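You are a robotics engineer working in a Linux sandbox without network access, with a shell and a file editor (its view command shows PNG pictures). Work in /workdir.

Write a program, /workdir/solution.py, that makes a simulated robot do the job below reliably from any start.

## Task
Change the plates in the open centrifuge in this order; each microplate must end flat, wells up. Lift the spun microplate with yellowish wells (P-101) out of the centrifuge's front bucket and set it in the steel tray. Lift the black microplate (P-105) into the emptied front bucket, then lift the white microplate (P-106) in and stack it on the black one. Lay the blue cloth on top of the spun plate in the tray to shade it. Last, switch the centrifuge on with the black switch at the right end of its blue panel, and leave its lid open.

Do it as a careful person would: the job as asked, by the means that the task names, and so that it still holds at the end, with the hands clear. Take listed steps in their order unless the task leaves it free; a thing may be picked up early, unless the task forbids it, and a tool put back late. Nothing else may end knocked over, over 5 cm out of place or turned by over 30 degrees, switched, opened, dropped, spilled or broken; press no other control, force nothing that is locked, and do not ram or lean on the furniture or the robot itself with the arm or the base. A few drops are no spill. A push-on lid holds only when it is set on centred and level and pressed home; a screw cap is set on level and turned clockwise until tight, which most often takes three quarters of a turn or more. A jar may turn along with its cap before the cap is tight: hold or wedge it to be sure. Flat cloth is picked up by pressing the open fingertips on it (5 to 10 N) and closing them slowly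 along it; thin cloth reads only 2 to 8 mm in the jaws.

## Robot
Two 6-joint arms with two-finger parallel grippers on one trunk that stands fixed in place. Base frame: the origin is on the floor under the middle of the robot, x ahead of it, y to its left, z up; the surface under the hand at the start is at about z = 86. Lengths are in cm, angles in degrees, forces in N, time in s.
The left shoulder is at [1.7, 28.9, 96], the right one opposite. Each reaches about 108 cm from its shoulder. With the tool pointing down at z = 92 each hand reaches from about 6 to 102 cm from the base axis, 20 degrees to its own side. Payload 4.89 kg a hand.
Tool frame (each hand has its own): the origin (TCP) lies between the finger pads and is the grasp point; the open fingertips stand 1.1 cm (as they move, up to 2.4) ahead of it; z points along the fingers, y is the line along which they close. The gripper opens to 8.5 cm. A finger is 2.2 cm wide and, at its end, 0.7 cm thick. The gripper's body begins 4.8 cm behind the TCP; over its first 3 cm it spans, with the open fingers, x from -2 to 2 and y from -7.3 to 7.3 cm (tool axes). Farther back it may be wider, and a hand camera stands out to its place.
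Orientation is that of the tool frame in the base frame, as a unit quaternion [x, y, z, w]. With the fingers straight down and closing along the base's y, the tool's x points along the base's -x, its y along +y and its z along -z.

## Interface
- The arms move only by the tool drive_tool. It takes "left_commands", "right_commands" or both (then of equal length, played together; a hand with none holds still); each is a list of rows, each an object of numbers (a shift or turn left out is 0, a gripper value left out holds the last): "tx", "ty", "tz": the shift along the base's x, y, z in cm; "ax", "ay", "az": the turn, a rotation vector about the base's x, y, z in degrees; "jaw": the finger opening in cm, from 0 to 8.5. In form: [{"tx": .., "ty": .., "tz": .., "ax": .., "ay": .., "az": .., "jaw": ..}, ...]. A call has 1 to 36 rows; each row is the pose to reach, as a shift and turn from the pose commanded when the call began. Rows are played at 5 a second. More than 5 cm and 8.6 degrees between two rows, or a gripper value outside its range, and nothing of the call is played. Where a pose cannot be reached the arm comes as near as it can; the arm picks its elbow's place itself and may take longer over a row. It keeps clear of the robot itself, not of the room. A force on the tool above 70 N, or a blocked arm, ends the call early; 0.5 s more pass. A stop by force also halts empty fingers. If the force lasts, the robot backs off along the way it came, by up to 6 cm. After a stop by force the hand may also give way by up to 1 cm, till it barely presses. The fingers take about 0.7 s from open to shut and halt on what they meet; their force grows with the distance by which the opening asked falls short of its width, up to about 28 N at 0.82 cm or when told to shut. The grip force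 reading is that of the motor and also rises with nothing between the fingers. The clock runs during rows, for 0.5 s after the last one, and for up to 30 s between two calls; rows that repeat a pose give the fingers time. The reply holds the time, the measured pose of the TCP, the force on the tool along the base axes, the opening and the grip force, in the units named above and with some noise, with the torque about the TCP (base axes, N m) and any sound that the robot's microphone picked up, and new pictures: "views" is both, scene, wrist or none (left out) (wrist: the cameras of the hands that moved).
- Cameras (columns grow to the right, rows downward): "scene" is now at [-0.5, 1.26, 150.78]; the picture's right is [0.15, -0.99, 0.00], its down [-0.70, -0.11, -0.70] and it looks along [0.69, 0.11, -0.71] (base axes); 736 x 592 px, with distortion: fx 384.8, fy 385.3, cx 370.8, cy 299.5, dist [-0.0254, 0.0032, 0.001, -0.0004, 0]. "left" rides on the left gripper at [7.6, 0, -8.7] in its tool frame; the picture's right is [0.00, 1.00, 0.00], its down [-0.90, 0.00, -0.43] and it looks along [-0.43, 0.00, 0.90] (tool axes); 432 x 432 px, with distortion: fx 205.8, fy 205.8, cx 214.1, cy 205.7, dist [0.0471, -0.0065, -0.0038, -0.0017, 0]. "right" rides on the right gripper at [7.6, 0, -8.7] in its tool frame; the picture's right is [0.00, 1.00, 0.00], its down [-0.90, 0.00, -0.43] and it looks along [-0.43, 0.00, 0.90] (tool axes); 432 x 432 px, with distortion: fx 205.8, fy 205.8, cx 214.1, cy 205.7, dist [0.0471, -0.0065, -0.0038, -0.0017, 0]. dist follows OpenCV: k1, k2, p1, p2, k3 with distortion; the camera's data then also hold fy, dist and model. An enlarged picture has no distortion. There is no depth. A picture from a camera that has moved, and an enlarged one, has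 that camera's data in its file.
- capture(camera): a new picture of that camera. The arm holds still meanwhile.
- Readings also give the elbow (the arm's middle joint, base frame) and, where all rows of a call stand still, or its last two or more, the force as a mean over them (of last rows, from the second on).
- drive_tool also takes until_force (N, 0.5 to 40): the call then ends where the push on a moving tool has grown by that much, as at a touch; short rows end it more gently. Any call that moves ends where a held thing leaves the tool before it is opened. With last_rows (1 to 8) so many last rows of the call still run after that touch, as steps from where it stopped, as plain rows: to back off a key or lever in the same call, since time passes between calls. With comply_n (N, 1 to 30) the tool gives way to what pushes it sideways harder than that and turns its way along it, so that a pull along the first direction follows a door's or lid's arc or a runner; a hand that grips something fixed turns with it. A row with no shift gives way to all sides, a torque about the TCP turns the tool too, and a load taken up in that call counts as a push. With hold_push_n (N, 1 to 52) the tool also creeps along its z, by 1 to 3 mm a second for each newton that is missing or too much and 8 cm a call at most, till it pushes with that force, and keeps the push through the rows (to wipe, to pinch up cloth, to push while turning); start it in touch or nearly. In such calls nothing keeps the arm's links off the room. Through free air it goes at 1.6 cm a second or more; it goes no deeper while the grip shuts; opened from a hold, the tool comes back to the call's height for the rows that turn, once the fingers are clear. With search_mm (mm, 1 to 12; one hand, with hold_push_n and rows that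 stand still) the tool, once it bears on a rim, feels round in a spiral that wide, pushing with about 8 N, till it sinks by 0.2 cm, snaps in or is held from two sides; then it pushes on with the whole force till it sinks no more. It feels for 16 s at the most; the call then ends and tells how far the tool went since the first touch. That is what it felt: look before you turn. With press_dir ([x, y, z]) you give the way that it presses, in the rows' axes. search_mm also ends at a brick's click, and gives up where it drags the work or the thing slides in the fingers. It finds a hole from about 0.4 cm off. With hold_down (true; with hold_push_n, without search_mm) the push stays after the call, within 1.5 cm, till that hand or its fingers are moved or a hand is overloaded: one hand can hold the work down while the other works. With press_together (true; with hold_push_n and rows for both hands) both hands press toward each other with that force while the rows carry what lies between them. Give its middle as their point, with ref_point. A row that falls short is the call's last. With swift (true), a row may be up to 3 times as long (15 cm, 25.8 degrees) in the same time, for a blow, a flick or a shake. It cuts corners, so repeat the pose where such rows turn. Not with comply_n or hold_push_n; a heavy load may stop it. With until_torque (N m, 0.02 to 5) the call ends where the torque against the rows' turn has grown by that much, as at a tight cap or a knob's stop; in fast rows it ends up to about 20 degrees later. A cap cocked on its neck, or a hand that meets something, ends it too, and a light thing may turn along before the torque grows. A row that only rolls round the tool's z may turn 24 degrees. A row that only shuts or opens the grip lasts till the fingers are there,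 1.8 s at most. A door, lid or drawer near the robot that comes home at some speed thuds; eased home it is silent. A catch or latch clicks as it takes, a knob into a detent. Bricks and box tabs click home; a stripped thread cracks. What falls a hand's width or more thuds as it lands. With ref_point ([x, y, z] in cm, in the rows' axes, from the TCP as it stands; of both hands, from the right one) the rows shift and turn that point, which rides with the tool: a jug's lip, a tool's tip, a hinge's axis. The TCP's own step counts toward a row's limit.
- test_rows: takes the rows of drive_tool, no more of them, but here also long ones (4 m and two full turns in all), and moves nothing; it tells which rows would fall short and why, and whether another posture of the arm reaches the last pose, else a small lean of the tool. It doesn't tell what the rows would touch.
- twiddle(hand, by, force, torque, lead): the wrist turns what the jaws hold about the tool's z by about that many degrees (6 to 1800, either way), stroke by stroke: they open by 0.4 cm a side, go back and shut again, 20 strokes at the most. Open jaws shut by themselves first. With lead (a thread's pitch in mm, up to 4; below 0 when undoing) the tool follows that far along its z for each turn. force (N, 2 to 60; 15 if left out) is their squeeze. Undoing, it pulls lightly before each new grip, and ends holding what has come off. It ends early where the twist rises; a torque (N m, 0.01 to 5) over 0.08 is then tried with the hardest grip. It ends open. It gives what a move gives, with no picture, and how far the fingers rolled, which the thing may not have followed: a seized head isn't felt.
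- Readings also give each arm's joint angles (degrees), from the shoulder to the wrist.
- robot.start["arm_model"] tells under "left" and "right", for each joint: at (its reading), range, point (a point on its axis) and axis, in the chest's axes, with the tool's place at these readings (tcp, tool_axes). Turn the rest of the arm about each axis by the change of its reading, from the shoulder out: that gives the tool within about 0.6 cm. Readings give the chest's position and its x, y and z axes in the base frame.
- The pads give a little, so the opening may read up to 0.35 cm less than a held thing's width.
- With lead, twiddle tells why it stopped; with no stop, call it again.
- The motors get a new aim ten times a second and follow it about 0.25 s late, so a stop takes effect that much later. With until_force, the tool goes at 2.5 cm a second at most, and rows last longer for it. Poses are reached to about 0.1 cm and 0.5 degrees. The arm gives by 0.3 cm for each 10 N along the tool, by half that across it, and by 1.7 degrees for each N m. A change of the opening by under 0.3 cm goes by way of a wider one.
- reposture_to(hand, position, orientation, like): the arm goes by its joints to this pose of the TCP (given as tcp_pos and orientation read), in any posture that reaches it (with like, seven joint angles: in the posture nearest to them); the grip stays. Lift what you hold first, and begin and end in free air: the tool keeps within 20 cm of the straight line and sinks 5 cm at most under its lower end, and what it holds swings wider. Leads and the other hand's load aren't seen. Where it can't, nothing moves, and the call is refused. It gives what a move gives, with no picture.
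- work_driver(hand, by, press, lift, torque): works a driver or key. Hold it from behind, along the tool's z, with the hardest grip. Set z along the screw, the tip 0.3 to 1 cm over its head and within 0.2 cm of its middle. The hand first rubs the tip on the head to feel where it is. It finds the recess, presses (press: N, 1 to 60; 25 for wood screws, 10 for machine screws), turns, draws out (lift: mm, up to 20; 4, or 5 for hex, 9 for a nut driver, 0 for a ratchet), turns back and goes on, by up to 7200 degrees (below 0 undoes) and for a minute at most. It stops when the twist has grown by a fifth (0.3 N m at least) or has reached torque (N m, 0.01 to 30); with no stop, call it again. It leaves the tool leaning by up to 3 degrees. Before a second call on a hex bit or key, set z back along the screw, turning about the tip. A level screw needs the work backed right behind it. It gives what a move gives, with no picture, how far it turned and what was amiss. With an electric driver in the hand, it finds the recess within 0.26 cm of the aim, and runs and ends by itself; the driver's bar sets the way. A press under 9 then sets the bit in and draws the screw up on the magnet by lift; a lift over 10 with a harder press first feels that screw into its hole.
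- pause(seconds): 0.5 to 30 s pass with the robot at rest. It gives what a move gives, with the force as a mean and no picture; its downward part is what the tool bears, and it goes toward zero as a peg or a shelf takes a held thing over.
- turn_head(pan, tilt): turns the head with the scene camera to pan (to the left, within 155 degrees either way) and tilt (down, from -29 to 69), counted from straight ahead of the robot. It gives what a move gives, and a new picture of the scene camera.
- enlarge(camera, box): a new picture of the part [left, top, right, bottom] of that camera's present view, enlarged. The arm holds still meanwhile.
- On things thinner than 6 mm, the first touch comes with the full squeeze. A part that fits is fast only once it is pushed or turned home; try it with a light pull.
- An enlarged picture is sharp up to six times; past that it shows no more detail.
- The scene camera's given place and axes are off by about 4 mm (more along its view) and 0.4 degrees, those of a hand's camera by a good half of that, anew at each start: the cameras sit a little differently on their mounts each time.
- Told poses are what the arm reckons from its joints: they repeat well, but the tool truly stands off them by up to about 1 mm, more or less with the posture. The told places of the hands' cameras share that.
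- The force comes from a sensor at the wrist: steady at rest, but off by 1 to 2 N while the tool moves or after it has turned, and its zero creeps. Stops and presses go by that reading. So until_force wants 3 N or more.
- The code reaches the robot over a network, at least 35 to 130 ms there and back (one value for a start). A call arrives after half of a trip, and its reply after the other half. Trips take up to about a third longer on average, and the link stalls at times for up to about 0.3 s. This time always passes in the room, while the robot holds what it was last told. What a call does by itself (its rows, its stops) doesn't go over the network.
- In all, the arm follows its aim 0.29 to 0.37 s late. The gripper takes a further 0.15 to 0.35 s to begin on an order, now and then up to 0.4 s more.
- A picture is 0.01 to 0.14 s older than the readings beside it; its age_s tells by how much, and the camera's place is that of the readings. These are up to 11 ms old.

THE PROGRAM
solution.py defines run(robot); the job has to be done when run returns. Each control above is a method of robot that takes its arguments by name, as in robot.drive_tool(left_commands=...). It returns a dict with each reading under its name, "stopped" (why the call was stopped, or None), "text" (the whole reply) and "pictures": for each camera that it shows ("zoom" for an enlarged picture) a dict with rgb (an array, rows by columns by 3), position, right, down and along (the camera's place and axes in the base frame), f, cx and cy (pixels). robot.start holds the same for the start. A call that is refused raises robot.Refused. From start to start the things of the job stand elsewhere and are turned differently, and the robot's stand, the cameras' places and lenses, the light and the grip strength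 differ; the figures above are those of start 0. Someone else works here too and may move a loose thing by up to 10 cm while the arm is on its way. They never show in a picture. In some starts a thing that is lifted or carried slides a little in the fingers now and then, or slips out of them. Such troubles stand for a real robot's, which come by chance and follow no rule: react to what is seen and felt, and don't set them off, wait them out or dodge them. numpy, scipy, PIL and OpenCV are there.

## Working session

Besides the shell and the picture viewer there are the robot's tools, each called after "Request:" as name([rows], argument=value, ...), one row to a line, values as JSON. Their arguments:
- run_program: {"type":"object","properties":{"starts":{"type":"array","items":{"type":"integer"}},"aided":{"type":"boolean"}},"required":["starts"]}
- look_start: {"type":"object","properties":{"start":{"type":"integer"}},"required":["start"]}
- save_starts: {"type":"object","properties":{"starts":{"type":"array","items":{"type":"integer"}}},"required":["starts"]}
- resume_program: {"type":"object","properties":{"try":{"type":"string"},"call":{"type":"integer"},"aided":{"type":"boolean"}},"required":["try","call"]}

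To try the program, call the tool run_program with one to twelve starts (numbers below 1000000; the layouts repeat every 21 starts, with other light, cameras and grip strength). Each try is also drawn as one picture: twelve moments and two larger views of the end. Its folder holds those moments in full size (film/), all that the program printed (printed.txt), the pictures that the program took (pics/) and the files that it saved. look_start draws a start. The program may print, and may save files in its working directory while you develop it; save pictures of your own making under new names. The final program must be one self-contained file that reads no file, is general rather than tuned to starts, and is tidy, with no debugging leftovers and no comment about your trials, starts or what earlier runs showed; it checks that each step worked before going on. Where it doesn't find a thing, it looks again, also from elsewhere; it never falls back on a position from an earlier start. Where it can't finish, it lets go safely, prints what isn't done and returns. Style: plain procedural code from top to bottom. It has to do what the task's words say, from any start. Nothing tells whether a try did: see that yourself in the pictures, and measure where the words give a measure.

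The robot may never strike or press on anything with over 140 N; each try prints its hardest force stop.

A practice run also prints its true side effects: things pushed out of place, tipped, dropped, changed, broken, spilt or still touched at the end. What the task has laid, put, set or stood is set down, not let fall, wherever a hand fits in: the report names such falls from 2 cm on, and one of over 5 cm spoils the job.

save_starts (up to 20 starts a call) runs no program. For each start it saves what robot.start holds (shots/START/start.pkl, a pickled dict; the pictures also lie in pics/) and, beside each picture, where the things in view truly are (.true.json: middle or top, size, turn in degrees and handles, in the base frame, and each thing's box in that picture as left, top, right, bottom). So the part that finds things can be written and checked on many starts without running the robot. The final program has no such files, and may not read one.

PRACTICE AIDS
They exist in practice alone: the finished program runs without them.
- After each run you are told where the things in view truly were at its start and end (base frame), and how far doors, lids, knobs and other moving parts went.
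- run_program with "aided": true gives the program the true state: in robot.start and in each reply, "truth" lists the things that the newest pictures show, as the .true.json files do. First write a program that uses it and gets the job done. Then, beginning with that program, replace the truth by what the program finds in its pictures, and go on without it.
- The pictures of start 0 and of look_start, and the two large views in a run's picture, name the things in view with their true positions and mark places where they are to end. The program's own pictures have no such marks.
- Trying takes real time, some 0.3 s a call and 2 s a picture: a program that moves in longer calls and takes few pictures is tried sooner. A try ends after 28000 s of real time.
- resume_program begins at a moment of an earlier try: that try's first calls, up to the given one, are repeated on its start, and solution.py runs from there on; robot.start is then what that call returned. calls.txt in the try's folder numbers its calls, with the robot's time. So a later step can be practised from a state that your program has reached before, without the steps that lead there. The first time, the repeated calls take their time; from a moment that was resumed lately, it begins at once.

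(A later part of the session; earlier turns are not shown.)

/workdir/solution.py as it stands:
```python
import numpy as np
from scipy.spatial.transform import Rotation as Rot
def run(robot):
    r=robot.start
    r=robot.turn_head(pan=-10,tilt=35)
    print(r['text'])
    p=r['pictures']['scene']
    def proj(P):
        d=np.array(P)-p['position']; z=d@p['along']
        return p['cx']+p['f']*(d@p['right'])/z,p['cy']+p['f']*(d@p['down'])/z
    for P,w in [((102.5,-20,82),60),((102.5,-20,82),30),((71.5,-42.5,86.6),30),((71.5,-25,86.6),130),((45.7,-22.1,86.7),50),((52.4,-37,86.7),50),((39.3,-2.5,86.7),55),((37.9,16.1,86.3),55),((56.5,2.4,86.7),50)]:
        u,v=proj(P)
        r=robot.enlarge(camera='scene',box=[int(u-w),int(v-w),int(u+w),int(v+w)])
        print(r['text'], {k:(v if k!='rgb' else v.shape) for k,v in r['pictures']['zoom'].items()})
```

```bash
cd /workdir; ls -R runs/004_start1; cat runs/004_start1/calls.txt; head -40 runs/004_start1/printed.txt; cat > mont.py <<'E'
import sys,cv2,numpy as np
out=sys.argv[1]; cols=int(sys.argv[2]); W=int(sys.argv[3]); fs=sys.argv[4:]
ims=[]
for f in fs:
    im=cv2.imread(f); 
    im=cv2.resize(im,(W,int(W*im.shape[0]/im.shape[1])),interpolation=cv2.INTER_AREA if W<im.shape[1] else cv2.INTER_CUBIC)
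    cv2.putText(im,f.replace('runs/','').replace('pics/','')[-36:],(4,14),0,0.45,(0,255,255),1); ims.append(im)
H=max(i.shape[0] for i in ims)
ims=[np.pad(i,((0,H-i.shape[0]),(0,0),(0,0))) for i in ims]
while len(ims)%cols: ims.append(ims[0]*0)
cv2.imwrite(out,np.vstack([np.hstack(ims[i:i+cols]) for i in range(0,len(ims),cols)]))
E
mkdir -p v; python3 mont.py v/m.png 2 736 runs/004_start1/pics/00[2-5]_zoom.png;  python3 mont.py v/m2.png 2 736 runs/004_start1/pics/00[6-9]_zoom.png
```

```text
runs/004_start1:
calls.txt
film
film.png
pics
printed.txt
solution.py

runs/004_start1/film:
00_0s.png
01_0s.png
02_0s.png
03_1s.png
04_1s.png
05_1s.png
06_1s.png
07_1s.png
08_1s.png
09_2s.png
10_2s.png
11_2s.png

runs/004_start1/pics:
000_left.json
000_left.png
000_right.json
000_right.png
000_scene.json
000_scene.png
001_scene.json
001_scene.png
002_zoom.json
002_zoom.png
003_zoom.json
003_zoom.png
004_zoom.json
004_zoom.png
005_zoom.json
005_zoom.png
006_zoom.json
006_zoom.png
007_zoom.json
007_zoom.png
008_zoom.json
008_zoom.png
009_zoom.json
009_zoom.png
010_zoom.json
010_zoom.png
1 1.2 s turn_head
2 1.3 s enlarge
3 1.4 s enlarge
4 1.4 s enlarge
5 1.5 s enlarge
6 1.6 s enlarge
7 1.6 s enlarge
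8 1.7 s enlarge
9 1.8 s enlarge
10 1.8 s enlarge
t: 1.2
left_tcp_pos: [46.93, 6.94, 115.26]
left_orientation: [0.0, 1.0, 0.0, 0.0]
left_wrist_force: [-0.3, 0.4, 0.2]
left_moment: [-0.05, -0.05, 0.0]
left_opening: 8.53
left_grasp_force: 0.0
left_joint angles: [26.2, 4.1, 0.0, 84.4, 88.4, 90.0, 26.2]
left_elbow: [8.4, 40.01, 138.39]
right_tcp_pos: [51.79, -33.75, 112.75]
right_orientation: [0.0, 1.0, 0.001, 0.001]
right_wrist_force: [0.0, 0.1, -0.2]
right_moment: [-0.02, 0.0, 0.0]
right_opening: 8.53
right_grasp_force: 0.1
right_joint angles: [-6.5, -6.3, 0.0, 98.2, 92.0, 89.9, -6.6]
right_elbow: [1.5, -40.81, 138.2]
chest position: [-0.01, 0.01, 95.99]
chest axes: [[1.0, 0.0, 0.0], [0.0, 1.0, 0.0], [0.0, 0.0, 1.0]]
head pan, tilt: [-9.9, 35.0]
4.90 times; it has an f, cx and cy of its own {'position': array([  0.18,  -1.53, 152.31]), 'right': array([-0.1726, -0.985 ,  0.    ]), 'down': array([-0.5654,  0.099 , -0.8189]), 'along': array([ 0.8066, -0.1413, -0.574 ]), 'f': 1772.6, 'cx': 361.8, 'cy': 326.4, 'age_s': 0.05, 'rgb': (589, 736, 3)}
9.82 times; it has an f, cx and cy of its own {'position': array([  0.18,  -1.54, 152.31]), 'right': array([-0.1726, -0.985 ,  0.    ]), 'down': array([-0.5653,  0.0991, -0.8189]), 'along': array([ 0.8066, -0.1413, -0.574 ]), 'f': 3550.3, 'cx': 356.2, 'cy': 358.2, 'age_s': 0.053, 'rgb': (589, 736, 3)}
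9.79 times; it has an f, cx and cy of its own {'position': array([  0.18,  -1.54, 152.31]), 'right': array([-0.1726, -0.985 ,  0.    ]), 'down': array([-0.5653,  0.0991, -0.8189]), 'along': array([ 0.8066, -0.1413, -0.5739]), 'f': 3540.3, 'cx': -616.1, 'cy': -34.3, 'age_s': 0.047, 'rgb': (589, 736, 3)}
2.25 times; it has an f, cx and cy of its own {'position': array([  0.18,  -1.54, 152.31]), 'right': array([-0.1726, -0.985 ,  0.    ]), 'down': array([-0.5653,  0.0991, -0.8189]), 'along': array([ 0.8066, -0.1414, -0.5739]), 'f': 812.6, 'cx': 278.3, 'cy': 202.5, 'age_s': 0.05, 'rgb': (589, 736, 3)}
5.84 times; it has an f, cx and cy of its own {'position': array([  0.18,  -1.54, 152.31]), 'right': array([-0.1726, -0.985 ,  0.    ]), 'down': array([-0.5653,  0.0991, -0.8189]), 'along': array([ 0.8066, -0.1414, -0.5739]), 'f': 2110.5, 'cx': 31.6, 'cy': -411.1, 'age_s': 0.044, 'rgb': (589, 736, 3)}
5.84 times; it has an f, cx and cy of its own {'position': array([  0.18,  -1.54, 152.31]), 'right': array([-0.1726, -0.985 ,  0.    ]), 'down': array([-0.5653,  0.0991, -0.8189]), 'along': array([ 0.8066, -0.1414, -0.5739]), 'f': 2110.5, 'cx': -279.2, 'cy': -218.6, 'age_s': 0.047, 'rgb': (589, 736, 3)}
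5.28 times; it has an f, cx and cy of its own {'position': array([  0.18,  -1.54, 152.31]), 'right': array([-0.1726, -0.985 ,  0.    ]), 'down': array([-0.5653,  0.0991, -0.8189]), 'along': array([ 0.8066, -0.1414, -0.5739]), 'f': 1910.7, 'cx': 532.0, 'cy': -573.6, 'age_s': 0.041, 'rgb': (589, 736, 3)}
5.21 times; it has an f, cx and cy of its own {'position': array([  0.18,  -1.54, 152.31]), 'right': array([-0.1726, -0.985 ,  0.    ]), 'down': array([-0.5653,  0.0991, -0.8189]), 'along': array([ 0.8066, -0.1414, -0.5739]), 'f': 1884.8, 'cx': 1062.9, 'cy': -697.1, 'age_s': 0.045, 'rgb': (589, 736, 3)}
5.86 times; it has an f, cx and cy of its own {'position': array([  0.18,  -1.54, 152.31]), 'right': array([-0.1726, -0.985 ,  0.    ]), 'down': array([-0.5653,  0.0991, -0.8189]), 'along': array([ 0.8066, -0.1414, -0.5739]), 'f': 2117.6, 'cx': 719.6, 'cy': -278.1, 'age_s': 0.048, 'rgb': (589, 736, 3)}
```

View /workdir/v/m.png

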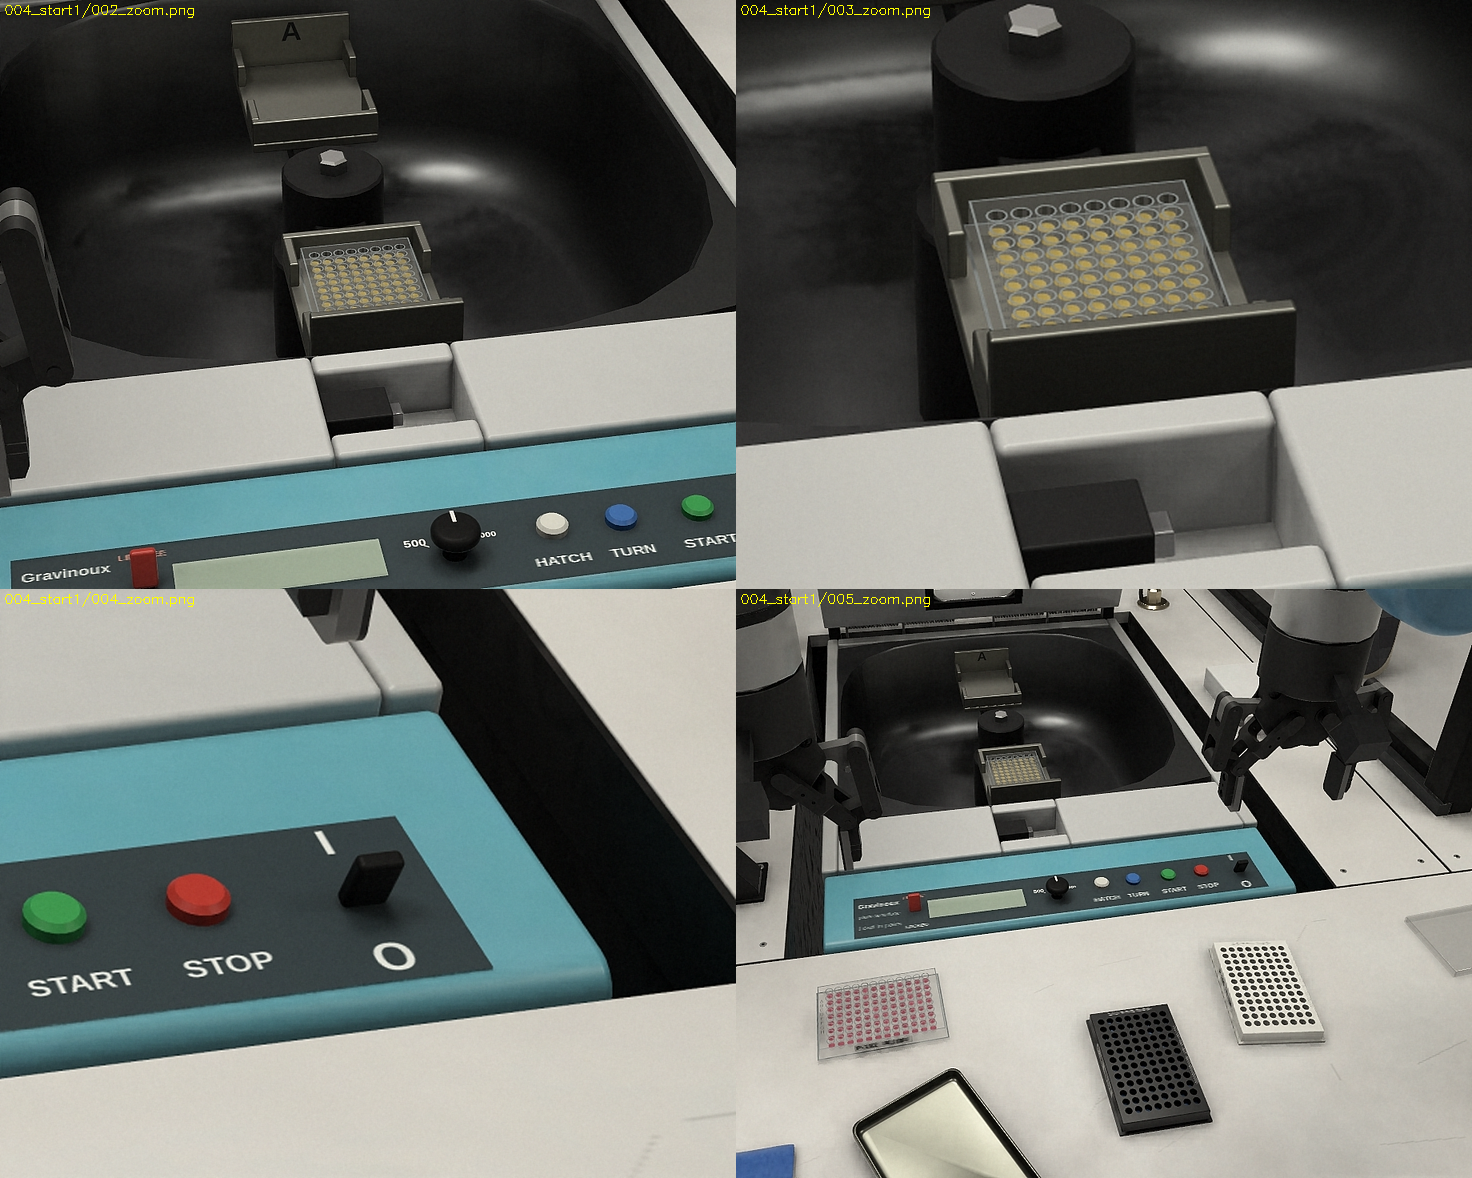

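View /workdir/v/m2.png

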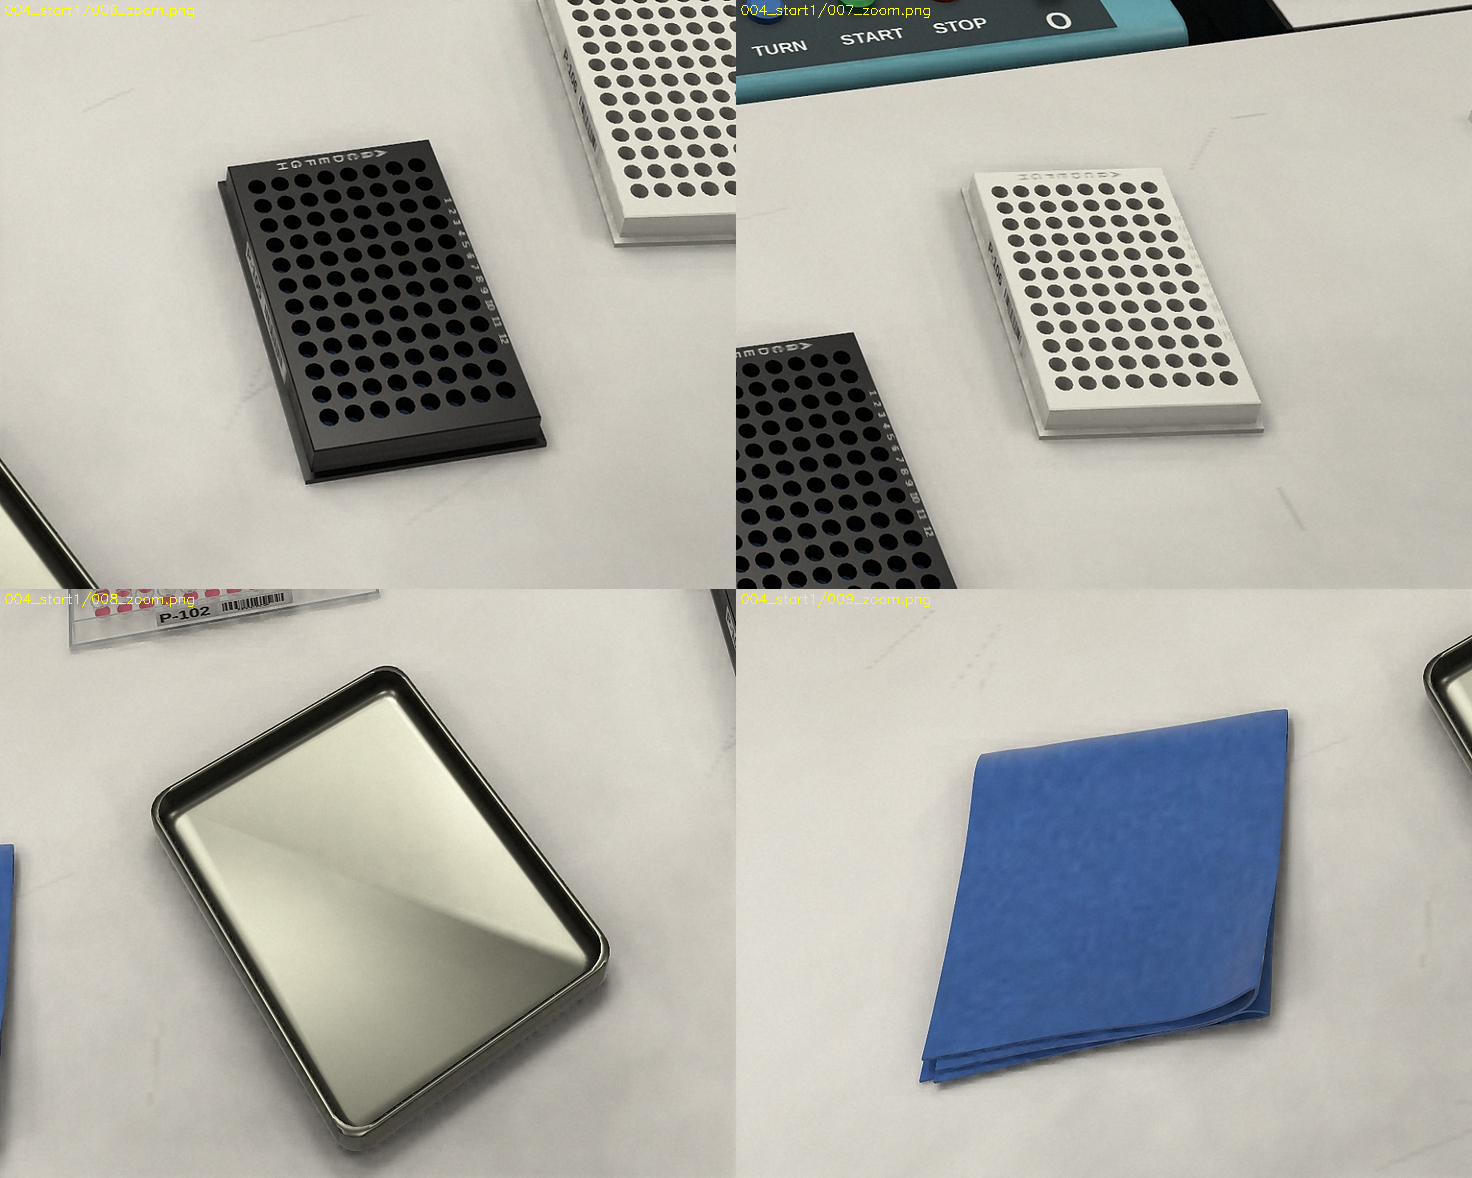

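View /workdir/runs/004_start1/film.png

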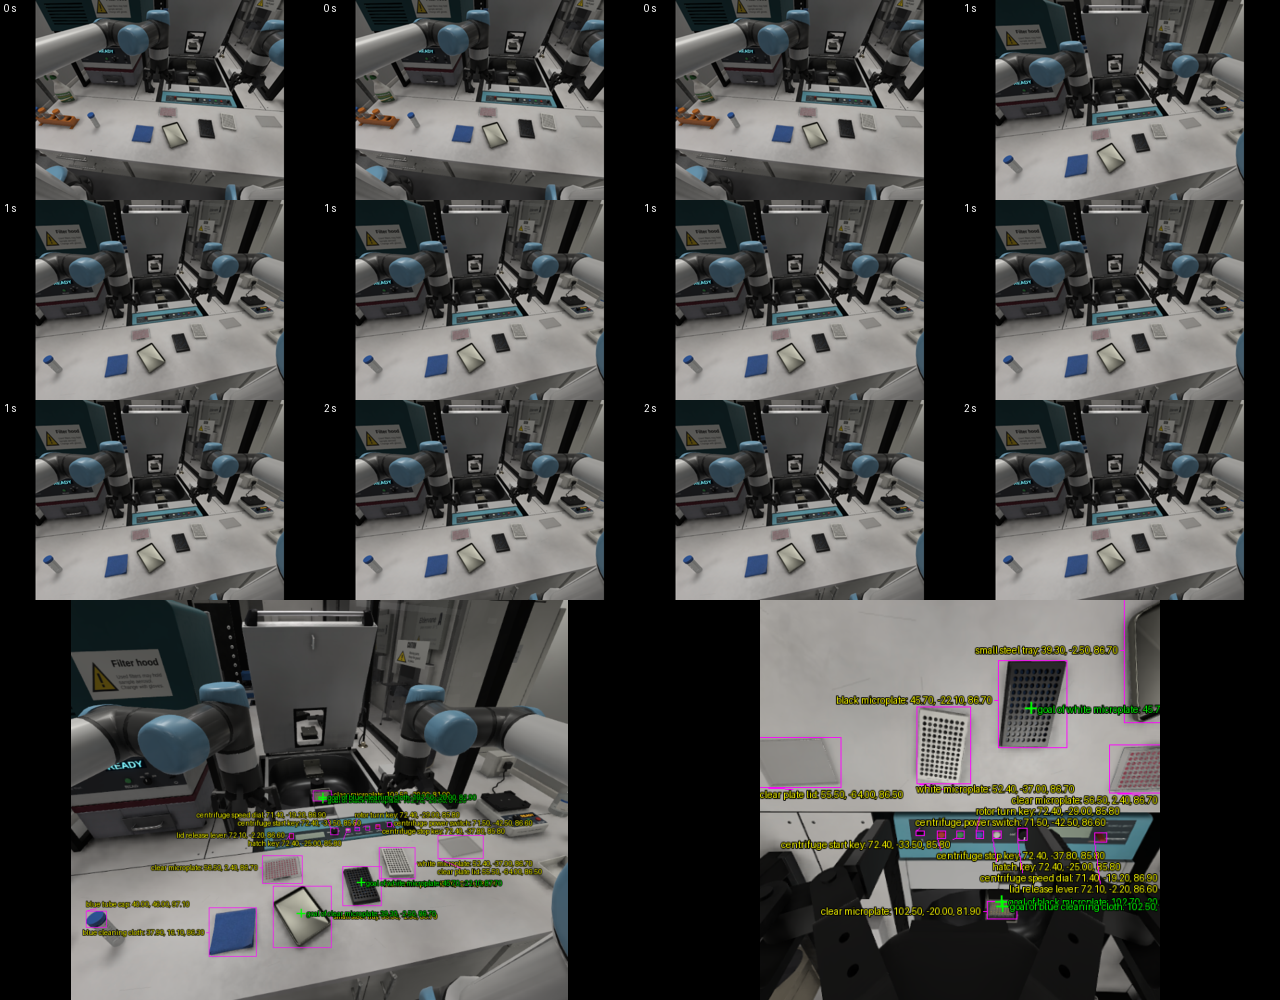

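```bash
cd /workdir; cat > dev.py <<'E'
import json,cv2,numpy as np,pickle
from scipy.spatial.transform import Rotation as Rot
from scipy.optimize import least_squares
np.set_printoptions(precision=3,suppress=True,linewidth=160)
def load(f):
    f=f.replace('.png','').replace('.json','')
    p=json.load(open(f+'.json'))
    for k in ('position','right','down','along','dist'):
        if k in p: p[k]=np.array(p[k],float)
    p['rgb']=cv2.imread(f+'.png')[:,:,::-1].copy()
    return p
def proj(p,P):
    P=np.asarray(P,float); d=(P-p['position'])@np.array([p['right'],p['down'],p['along']]).T
    x=d[...,0]/d[...,2]; y=d[...,1]/d[...,2]
    if 'dist' in p:
        k1,k2,p1,p2,k3=p['dist']; r=x*x+y*y; g=1+r*(k1+r*(k2+r*k3))
        x,y=x*g+2*p1*x*y+p2*(r+2*x*x),y*g+p1*(r+2*y*y)+2*p2*x*y
    return np.stack([p['cx']+p['f']*x,p['cy']+p.get('fy',p['f'])*y],-1)
def ray(p,uv):
    uv=np.asarray(uv,float).reshape(-1,1,2)
    K=np.array([[p['f'],0,p['cx']],[0,p.get('fy',p['f']),p['cy']],[0,0,1]])
    n=cv2.undistortPoints(uv,K,p.get('dist',np.zeros(5))).reshape(-1,2)
    return n[:,:1]*p['right']+n[:,1:]*p['down']+p['along']
def onz(p,uv,z):
    r=ray(p,uv); return p['position']+r*((z-p['position'][2])/r[:,2:])
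def ortho(p,c,z,hx,hy,res):
    xs=c[0]+hx-np.arange(0,2*hx,res); ys=c[1]+hy-np.arange(0,2*hy,res)
    X,Y=np.meshgrid(xs,ys,indexing='ij')
    uv=proj(p,np.stack([X,Y,X*0+z],-1)).astype(np.float32)
    return cv2.remap(p['rgb'],uv[...,0],uv[...,1],cv2.INTER_LINEAR)
def save(f,im): cv2.imwrite(f,im[:,:,::-1] if im.ndim==3 else im)
def fk(m,q,allp=False):
    R=np.eye(3); t=np.zeros(3); pts=[]
    for i in range(7):
        a=np.array(m['axis'][i]); p=np.array(m['point'][i])
        pts.append(R@p+t+[0,0,96])
        Ri=Rot.from_rotvec(a*np.radians(q[i]-m['at'][i])).as_matrix()
        t=R@(p-Ri@p)+t; R=R@Ri
    P=R@np.array(m['tcp'])+t+[0,0,96]; RR=R@np.array(m['tool_axes']).T
    return (P,RR,np.array(pts)) if allp else (P,RR)
def ik(m,P,R,q0=None):
    q0=np.array(m['at'] if q0 is None else q0,float); idx=[0,1,3,4,5,6]
    lo=np.array([m['range'][i][0] for i in idx]); hi=np.array([m['range'][i][1] for i in idx])
    def f(x):
        q=q0.copy(); q[idx]=x; p,r=fk(m,q)
        return np.r_[p-P,Rot.from_matrix(r@R.T).as_rotvec()*50]
    s=least_squares(f,np.clip(q0[idx],lo+.01,hi-.01),bounds=(lo,hi)); q=q0.copy(); q[idx]=s.x
    return q,np.linalg.norm(s.fun)
DOWN=np.diag([-1.,1,-1])
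def ori(yaw,lean=0): return Rot.from_euler('z',yaw,degrees=True).as_matrix()@Rot.from_euler('y',-lean,degrees=True).as_matrix()@DOWN
E
python3 - <<'E'
from dev import *
p=load('runs/004_start1/pics/007_zoom')
g=cv2.cvtColor(p['rgb'],cv2.COLOR_RGB2GRAY)
n,l,st,c=cv2.connectedComponentsWithStats((g<150).astype(np.uint8))
pts=np.array([c[i] for i in range(1,n) if 80<st[i,4]<400 and 240<c[i][0]<520 and 180<c[i][1]<400]); print(len(pts))
W=onz(p,pts,87.43); ce=W.mean(0); u,s,vt=np.linalg.svd(W[:,:2]-ce[:2]); L=(W[:,:2]-ce[:2])@vt.T
G=(np.round(L/0.9-0.5)+0.5)*0.9; print(ce,np.abs(L-G).max())
H,_=cv2.findHomography(G,pts); print(np.abs(cv2.perspectiveTransform(G[None],H)[0]-pts).max())
S=np.array([[0.01,0,-7.5],[0,0.01,-5],[0,0,1]])
im=cv2.warpPerspective(p['rgb'],H@S,(1500,1000),flags=cv2.WARP_INVERSE_MAP|cv2.INTER_CUBIC)
for x in (-6.2,6.2): cv2.line(im,(int(x*100+750),400),(int(x*100+750),600),(255,0,0),1)
for y in (-4.1,4.1): cv2.line(im,(400,int(y*100+500)),(600,int(y*100+500)),(255,0,0),1)
save('v/a.png',im)
pr=im[:,150:300].mean((1,2)); d=np.abs(np.gradient(pr)); 
from scipy.signal import find_peaks
print((find_peaks(d,height=1)[0]-500)/100)
pr=im[120:250].mean((0,2)); d=np.abs(np.gradient(pr)); print((find_peaks(d,height=1)[0]-750)/100)
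s=pickle.load(open('shots/1/start.pkl','rb'))
for h in ('right','left'):
  m=s['arm_model'][h]
  for P in [(102.5,-20,83),(107.5,-15,83),(107.5,-15,90),(107.5,-15,95),(102.5,-20,95),(105.5,-15,83),(105.5,-15,90)]:
    for lean in (0,10,20,30,40):
        q,e=ik(m,np.array(P),ori(0,lean)); print(h,P,lean,q.round(0),round(e,2))
E
```

```text
96
[ 52.567 -37.216  87.43 ] 0.05298049687760553
0.24361834734224885
[-3.98 -3.47 -3.29 -3.04 -2.98 -2.85 -2.75 -2.55 -2.41 -2.1  -1.93 -1.76 -1.67 -1.53 -1.47 -1.22 -1.03 -0.97 -0.85 -0.76 -0.67 -0.59 -0.43 -0.34 -0.28 -0.14
  0.14  0.22  0.3   0.33  0.55  0.58  0.75  0.96  1.03  1.17  1.21  1.48  1.67  1.74  1.85  1.92  2.13  2.38  2.55  2.65  2.83  2.89  3.01  3.27  3.46  3.95
  4.03  4.09  4.46  4.62  4.7   4.78]
[-6.07 -5.25 -5.1  -5.06 -4.85 -4.8  -4.74 -4.66 -4.63 -4.53 -4.48 -4.37 -4.27 -4.21 -4.15 -3.9  -3.83 -3.76 -3.73 -3.63 -3.58 -3.46 -3.37 -3.3  -3.01 -2.95
 -2.87 -2.83 -2.74 -2.55 -2.43 -2.38 -2.08 -2.01 -1.95 -1.82 -1.77 -1.67 -1.64 -1.58 -1.51 -1.21 -1.16 -1.04 -0.86 -0.77 -0.67 -0.6  -0.32 -0.27 -0.15  0.03
  0.13  0.15  0.21  0.29  0.57  0.61  0.67  0.74  0.78  0.86  0.95  1.04  1.15  1.21  1.25  1.48  1.53  1.59  1.66  1.86  1.93  2.    2.06  2.12  2.39  2.43
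  2.5   2.55  2.67  2.84  2.96  3.01  3.31  3.38  3.44  3.47  3.56  3.64  3.73  3.82  3.88  3.92  3.97  4.19  4.29  4.35  4.38  4.47  4.55  4.63  4.67  4.73
  4.79  4.83  5.09  5.13  5.2   5.25  5.36  6.04  6.16  6.23  6.78  7.04  7.21  7.29  7.36]
right (102.5, -20, 83) 0 [ 4. 82.  0.  2. 87. 90.  4.] 6.28
right (102.5, -20, 83) 10 [ 5. 83.  0.  2. 96. 91.  5.] 2.59
right (102.5, -20, 83) 20 [  6.  77.   0.  17. 114.  92.   5.] 0.0
right (102.5, -20, 83) 30 [  6.  70.   0.  37. 137.  93.   5.] 0.0
right (102.5, -20, 83) 40 [  6.  69.   0.  46. 155.  94.   5.] 0.0
right (107.5, -15, 83) 0 [ 7. 83.  0.  2. 91. 89.  7.] 11.68
right (107.5, -15, 83) 10 [ 7. 84.  0.  2. 99. 91.  7.] 8.1
right (107.5, -15, 83) 20 [  8.  85.   0.   2. 109.  92.   7.] 4.83
right (107.5, -15, 83) 30 [  8.  87.   0.   2. 120.  94.   7.] 1.97
right (107.5, -15, 83) 40 [  9.  86.   0.  10. 135.  96.   7.] 0.0
right (107.5, -15, 90) 0 [ 6. 79.  0.  2. 87. 89.  7.] 12.58
right (107.5, -15, 90) 10 [ 7. 79.  0.  2. 96. 91.  7.] 8.92
right (107.5, -15, 90) 20 [  8.  81.   0.   2. 105.  92.   7.] 5.5
right (107.5, -15, 90) 30 [  8.  82.   0.   2. 115.  94.   7.] 2.46
right (107.5, -15, 90) 40 [  9.  83.   0.   5. 128.  96.   7.] 0.0
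right (107.5, -15, 95) 0 [ 6. 76.  0.  2. 84. 89.  6.] 13.5
right (107.5, -15, 95) 10 [ 7. 76.  0.  2. 93. 91.  7.] 9.78
right (107.5, -15, 95) 20 [  8.  78.   0.   2. 102.  92.   7.] 6.29
right (107.5, -15, 95) 30 [  8.  79.   0.   2. 112.  94.   7.] 3.12
right (107.5, -15, 95) 40 [  9.  81.   0.   2. 123.  96.   7.] 0.44
right (102.5, -20, 95) 0 [ 4. 74.  0.  2. 81. 89.  4.] 8.26
right (102.5, -20, 95) 10 [ 5. 75.  0.  2. 89. 91.  5.] 4.44
right (102.5, -20, 95) 20 [ 5. 76.  0.  2. 99. 92.  5.] 0.82
right (102.5, -20, 95) 30 [  6.  65.   0.  30. 124.  93.   5.] 0.0
right (102.5, -20, 95) 40 [  6.  61.   0.  43. 144.  94.   5.] 0.0
right (105.5, -15, 83) 0 [ 7. 83.  0.  2. 90. 89.  7.] 9.95
right (105.5, -15, 83) 10 [ 7. 84.  0.  2. 98. 91.  7.] 6.36
right (105.5, -15, 83) 20 [  8.  85.   0.   2. 108.  93.   8.] 3.05
right (105.5, -15, 83) 30 [  9.  87.   0.   2. 119.  94.   8.] 0.16
right (105.5, -15, 83) 40 [  9.  78.   0.  27. 144.  96.   7.] 0.0
right (105.5, -15, 90) 0 [ 7. 78.  0.  2. 86. 89.  7.] 10.88
right (105.5, -15, 90) 10 [ 7. 79.  0.  2. 94. 91.  7.] 7.2
right (105.5, -15, 90) 20 [  8.  80.   0.   2. 104.  92.   7.] 3.76
right (105.5, -15, 90) 30 [  9.  82.   0.   2. 114.  94.   7.] 0.67
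right (105.5, -15, 90) 40 [  9.  73.   0.  25. 138.  96.   7.] 0.0
left (102.5, -20, 83) 0 [24. 84.  0.  2. 96. 89. 24.] 20.37
left (102.5, -20, 83) 10 [ 25.  85.   0.   2. 104.  93.  25.] 17.39
left (102.5, -20, 83) 20 [ 27.  86.   0.   2. 112.  97.  24.] 14.72
left (102.5, -20, 83) 30 [ 28.  88.   0.   2. 121. 102.  23.] 12.47
left (102.5, -20, 83) 40 [ 29.  90.   0.   2. 131. 106.  22.] 10.78
left (107.5, -15, 83) 0 [21. 84.  0.  2. 96. 88. 21.] 21.91
left (107.5, -15, 83) 10 [ 22.  85.   0.   2. 105.  92.  21.] 18.85
left (107.5, -15, 83) 20 [ 23.  86.   0.   2. 113.  96.  21.] 16.1
left (107.5, -15, 83) 30 [ 24.  88.   0.   2. 122. 100.  20.] 13.79
left (107.5, -15, 83) 40 [ 25.  90.   0.   2. 132. 104.  19.] 12.04
left (107.5, -15, 90) 0 [21. 80.  0.  2. 93. 88. 21.] 22.68
left (107.5, -15, 90) 10 [ 22.  81.   0.   2. 101.  92.  21.] 19.52
left (107.5, -15, 90) 20 [ 23.  82.   0.   2. 110.  96.  21.] 16.64
left (107.5, -15, 90) 30 [ 24.  84.   0.   2. 119. 100.  20.] 14.14
left (107.5, -15, 90) 40 [ 25.  86.   0.   2. 129. 104.  19.] 12.17
left (107.5, -15, 95) 0 [21. 77.  0.  2. 91. 88. 21.] 23.47
left (107.5, -15, 95) 10 [22. 78.  0.  2. 99. 92. 21.] 20.26
left (107.5, -15, 95) 20 [ 23.  79.   0.   2. 107.  96.  21.] 17.29
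left (107.5, -15, 95) 30 [ 24.  81.   0.   2. 116. 100.  20.] 14.68
left (107.5, -15, 95) 40 [ 25.  83.   0.   2. 126. 104.  18.] 12.56
left (102.5, -20, 95) 0 [24. 77.  0.  2. 90. 88. 24.] 21.97
left (102.5, -20, 95) 10 [25. 78.  0.  2. 98. 93. 24.] 18.84
left (102.5, -20, 95) 20 [ 27.  79.   0.   2. 106.  97.  24.] 15.95
left (102.5, -20, 95) 30 [ 28.  81.   0.   2. 115. 102.  23.] 13.41
left (102.5, -20, 95) 40 [ 29.  83.   0.   2. 125. 106.  22.] 11.34
left (105.5, -15, 83) 0 [21. 84.  0.  2. 96. 89. 22.] 20.34
left (105.5, -15, 83) 10 [ 22.  85.   0.   2. 104.  92.  22.] 17.27
left (105.5, -15, 83) 20 [ 24.  86.   0.   2. 112.  97.  22.] 14.51
left (105.5, -15, 83) 30 [ 25.  88.   0.   2. 122. 101.  21.] 12.18
left (105.5, -15, 83) 40 [ 25.  90.   0.   2. 132. 104.  19.] 10.41
left (105.5, -15, 90) 0 [21. 80.  0.  2. 92. 88. 22.] 21.13
left (105.5, -15, 90) 10 [ 22.  81.   0.   2. 100.  92.  22.] 17.96
left (105.5, -15, 90) 20 [ 23.  82.   0.   2. 109.  97.  21.] 15.07
left (105.5, -15, 90) 30 [ 25.  84.   0.   2. 118. 101.  21.] 12.55
left (105.5, -15, 90) 40 [ 25.  86.   0.   2. 128. 104.  19.] 10.56
```

View /workdir/v/a.png

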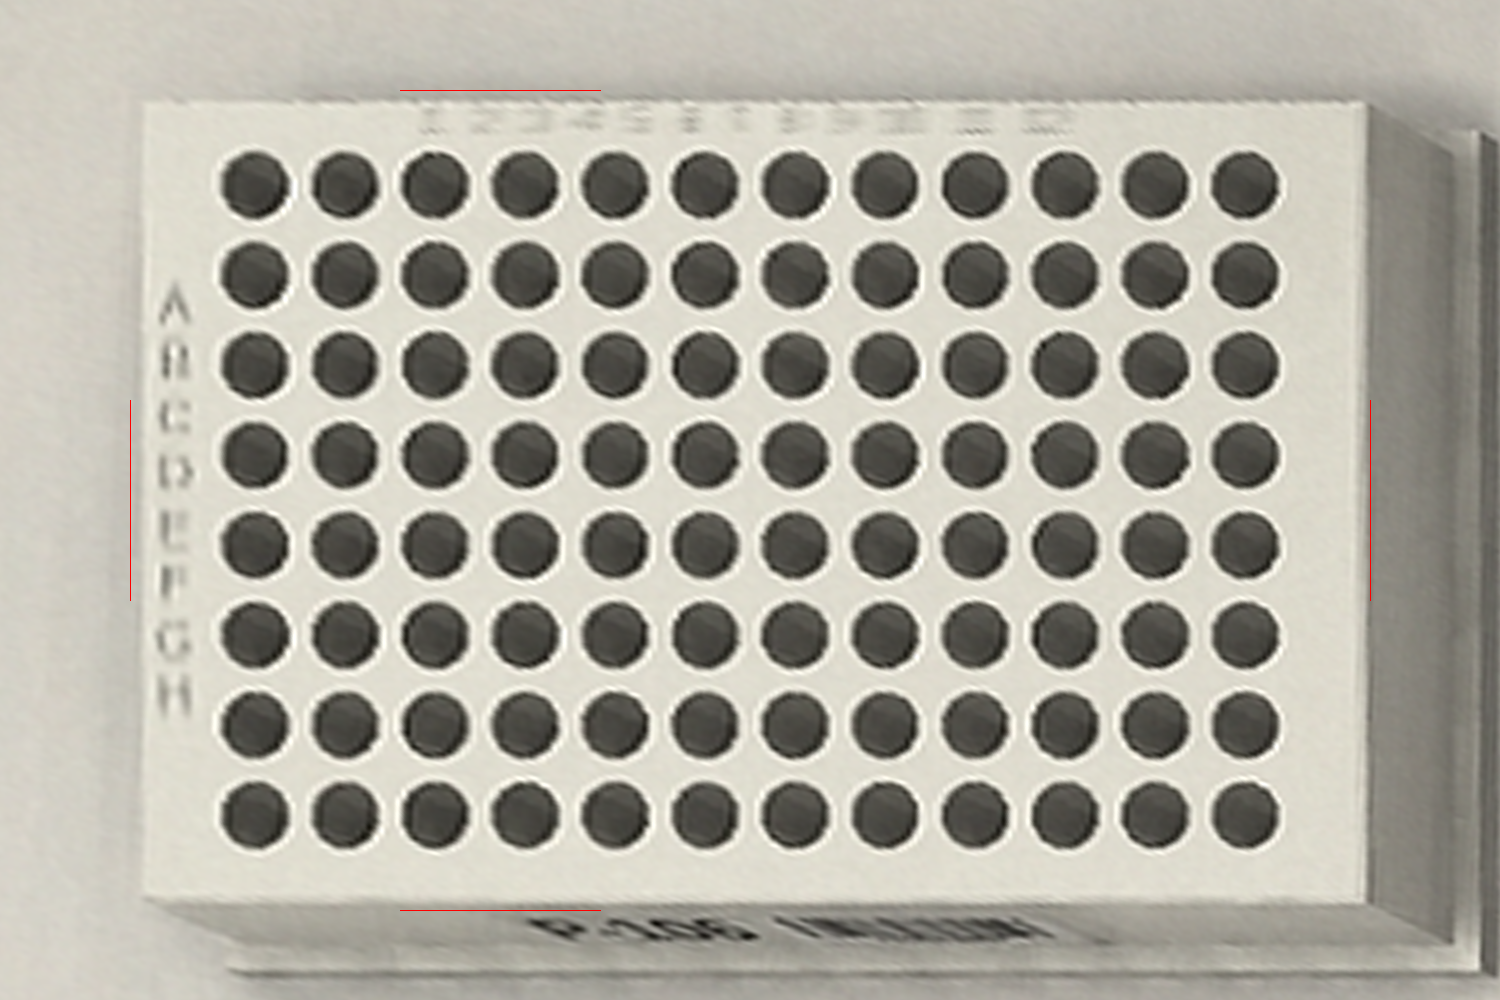

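```bash
cd /workdir; cat > lib0.py <<'E'
import numpy as np, cv2
from scipy.spatial.transform import Rotation as Rot
np.set_printoptions(precision=3,suppress=True,linewidth=160)
DOWN=np.diag([-1.,1,-1])
def ori(yaw,lean=0,roll=0): return Rot.from_euler('z',yaw,degrees=True).as_matrix()@Rot.from_euler('y',-lean,degrees=True).as_matrix()@DOWN@Rot.from_euler('z',roll,degrees=True).as_matrix()
S={}
def pose(h):
    r=S['r']; return np.array(r[h+'_tcp_pos']),Rot.from_quat(r[h+'_orientation']).as_matrix()
def move(robot,h,P,R=None,jaw=None,step=4.,turn=8.,hold=0,**kw):
    p0,R0=pose(h); R=R0 if R is None else R
    d=np.array(P)-p0; w=Rot.from_matrix(R@R0.T).as_rotvec(degrees=True)
    n=int(max(1,np.ceil(np.linalg.norm(d)/step),np.ceil(np.linalg.norm(w)/turn)))
    rows=[]
    for i in list(range(1,n+1))+[n]*hold:
        row=dict(zip(('tx','ty','tz','ax','ay','az'),map(float,np.r_[d,w]*i/n)))
        if jaw is not None: row['jaw']=jaw
        rows.append(row)
    r=S['r']=robot.drive_tool(**{h+'_commands':rows},**kw)
    p1,R1=pose(h)
    print('move',h,r['t'],np.array(P),'err',p1-P,Rot.from_matrix(R1@R.T).as_rotvec(degrees=True),'F',r[h+'_wrist_force'],'M',r[h+'_moment'],'jaw',r[h+'_opening'],r[h+'_grasp_force'],'q',r[h+'_joint angles'],r['stopped'])
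    return r
def proj(p,P):
    P=np.asarray(P,float); d=(P-p['position'])@np.array([p['right'],p['down'],p['along']]).T
    x=d[...,0]/d[...,2]; y=d[...,1]/d[...,2]
    if 'dist' in p:
        k1,k2,p1,p2,k3=p['dist']; r=x*x+y*y; g=1+r*(k1+r*(k2+r*k3))
        x,y=x*g+2*p1*x*y+p2*(r+2*x*x),y*g+p1*(r+2*y*y)+2*p2*x*y
    return np.stack([p['cx']+p['f']*x,p['cy']+p.get('fy',p['f'])*y],-1)
def zoom(robot,cam,P,rad):
    p=robot.capture(camera=cam)['pictures'][cam]
    u,v=proj(p,P); w=p['f']*rad/((np.array(P)-p['position'])@p['along'])
    H,W=p['rgb'].shape[:2]
    return robot.enlarge(camera=cam,box=[max(0,int(u-w)),max(0,int(v-w)),min(W,int(u+w)),min(H,int(v+w))])['pictures']['zoom']
E
cat lib0.py > solution.py; cat >> solution.py <<'E'
def run(robot):
    S['r']=robot.start
    S['r']=robot.turn_head(pan=-15,tilt=35)
    move(robot,'right',(55,-25,110),ori(-90,0))
    zoom(robot,'scene',(55,-22,118),13)
    move(robot,'right',(55,-25,110),ori(0,0))
    zoom(robot,'scene',(55,-25,118),13)
    move(robot,'right',(90,-20,105),ori(0,20),views='both')
    r=move(robot,'right',(100,-20,100),ori(0,22),views='both')
    print(r['text']); print(r.keys())
    zoom(robot,'right',(102.5,-20,82),10)
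    r=move(robot,'right',(97,-30,97),ori(35,20),views='both')
    zoom(robot,'right',(102.5,-20,82),10)
    r=move(robot,'right',(95,-25,100),ori(70,10),views='both')
    r=move(robot,'right',(90,-20,103),ori(0,20,150),views='both')
    zoom(robot,'right',(100,-20,82),10)
    r=move(robot,'right',(98,-20,96),ori(0,40,170),views='both')
    zoom(robot,'right',(102.5,-20,82),10)
    r=move(robot,'right',(98,-32,96),ori(0,40,170),views='both')
    zoom(robot,'right',(102.5,-20,82),10)
    r=robot.capture(camera='right'); print(r.keys(), r['text'])
E
```

```text
(no output)
```

```bash
cd /workdir; python3 - <<'E'
from dev import *
from lib0 import ori
s=pickle.load(open('shots/1/start.pkl','rb'))
m=s['arm_model']['right']; q=None
for P,R in [((55,-25,110),ori(-90,0)),((90,-20,105),ori(0,20)),((100,-20,100),ori(0,22)),((97,-30,97),ori(35,20)),((95,-25,100),ori(70,10)),((90,-20,103),ori(0,20,-150)),((98,-20,96),ori(0,40,-170)),((98,-32,96),ori(0,40,-170))]:
    q,e=ik(m,np.array(P),R,q); print(P,q.round(0),round(e,2))
E
```

```text
(55, -25, 110) [ 4.  2.  0. 95. 96. 90. 94.] 0.0
(90, -20, 105) [  6.  43.   0.  50. 114.  92.   6.] 0.0
(100, -20, 100) [  6.  65.   0.  18. 105.  92.   5.] 0.0
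(97, -30, 97) [ -4.  55.   0.  40. 111.  78. -37.] 0.0
(95, -25, 100) [ -0.  70.   0.   2.  75.  81. -70.] 0.43
(90, -20, 103) [   6.   44.    0.   53.  116.   92. -144.] 0.0
(98, -20, 96) [   6.   53.    0.   57.  150.   94. -165.] 0.0
(98, -32, 96) [  -3.   49.    0.   64.  153.   88. -172.] 0.0
```

```bash
cd /workdir; sed -i 's/ori(0,20,150)/ori(0,20,-150)/; s/ori(0,40,170)/ori(0,40,-170)/g; s/(95,-25,100),ori(70,10)/(92,-25,100),ori(70,10)/' solution.py
```

```text
(no output)
```

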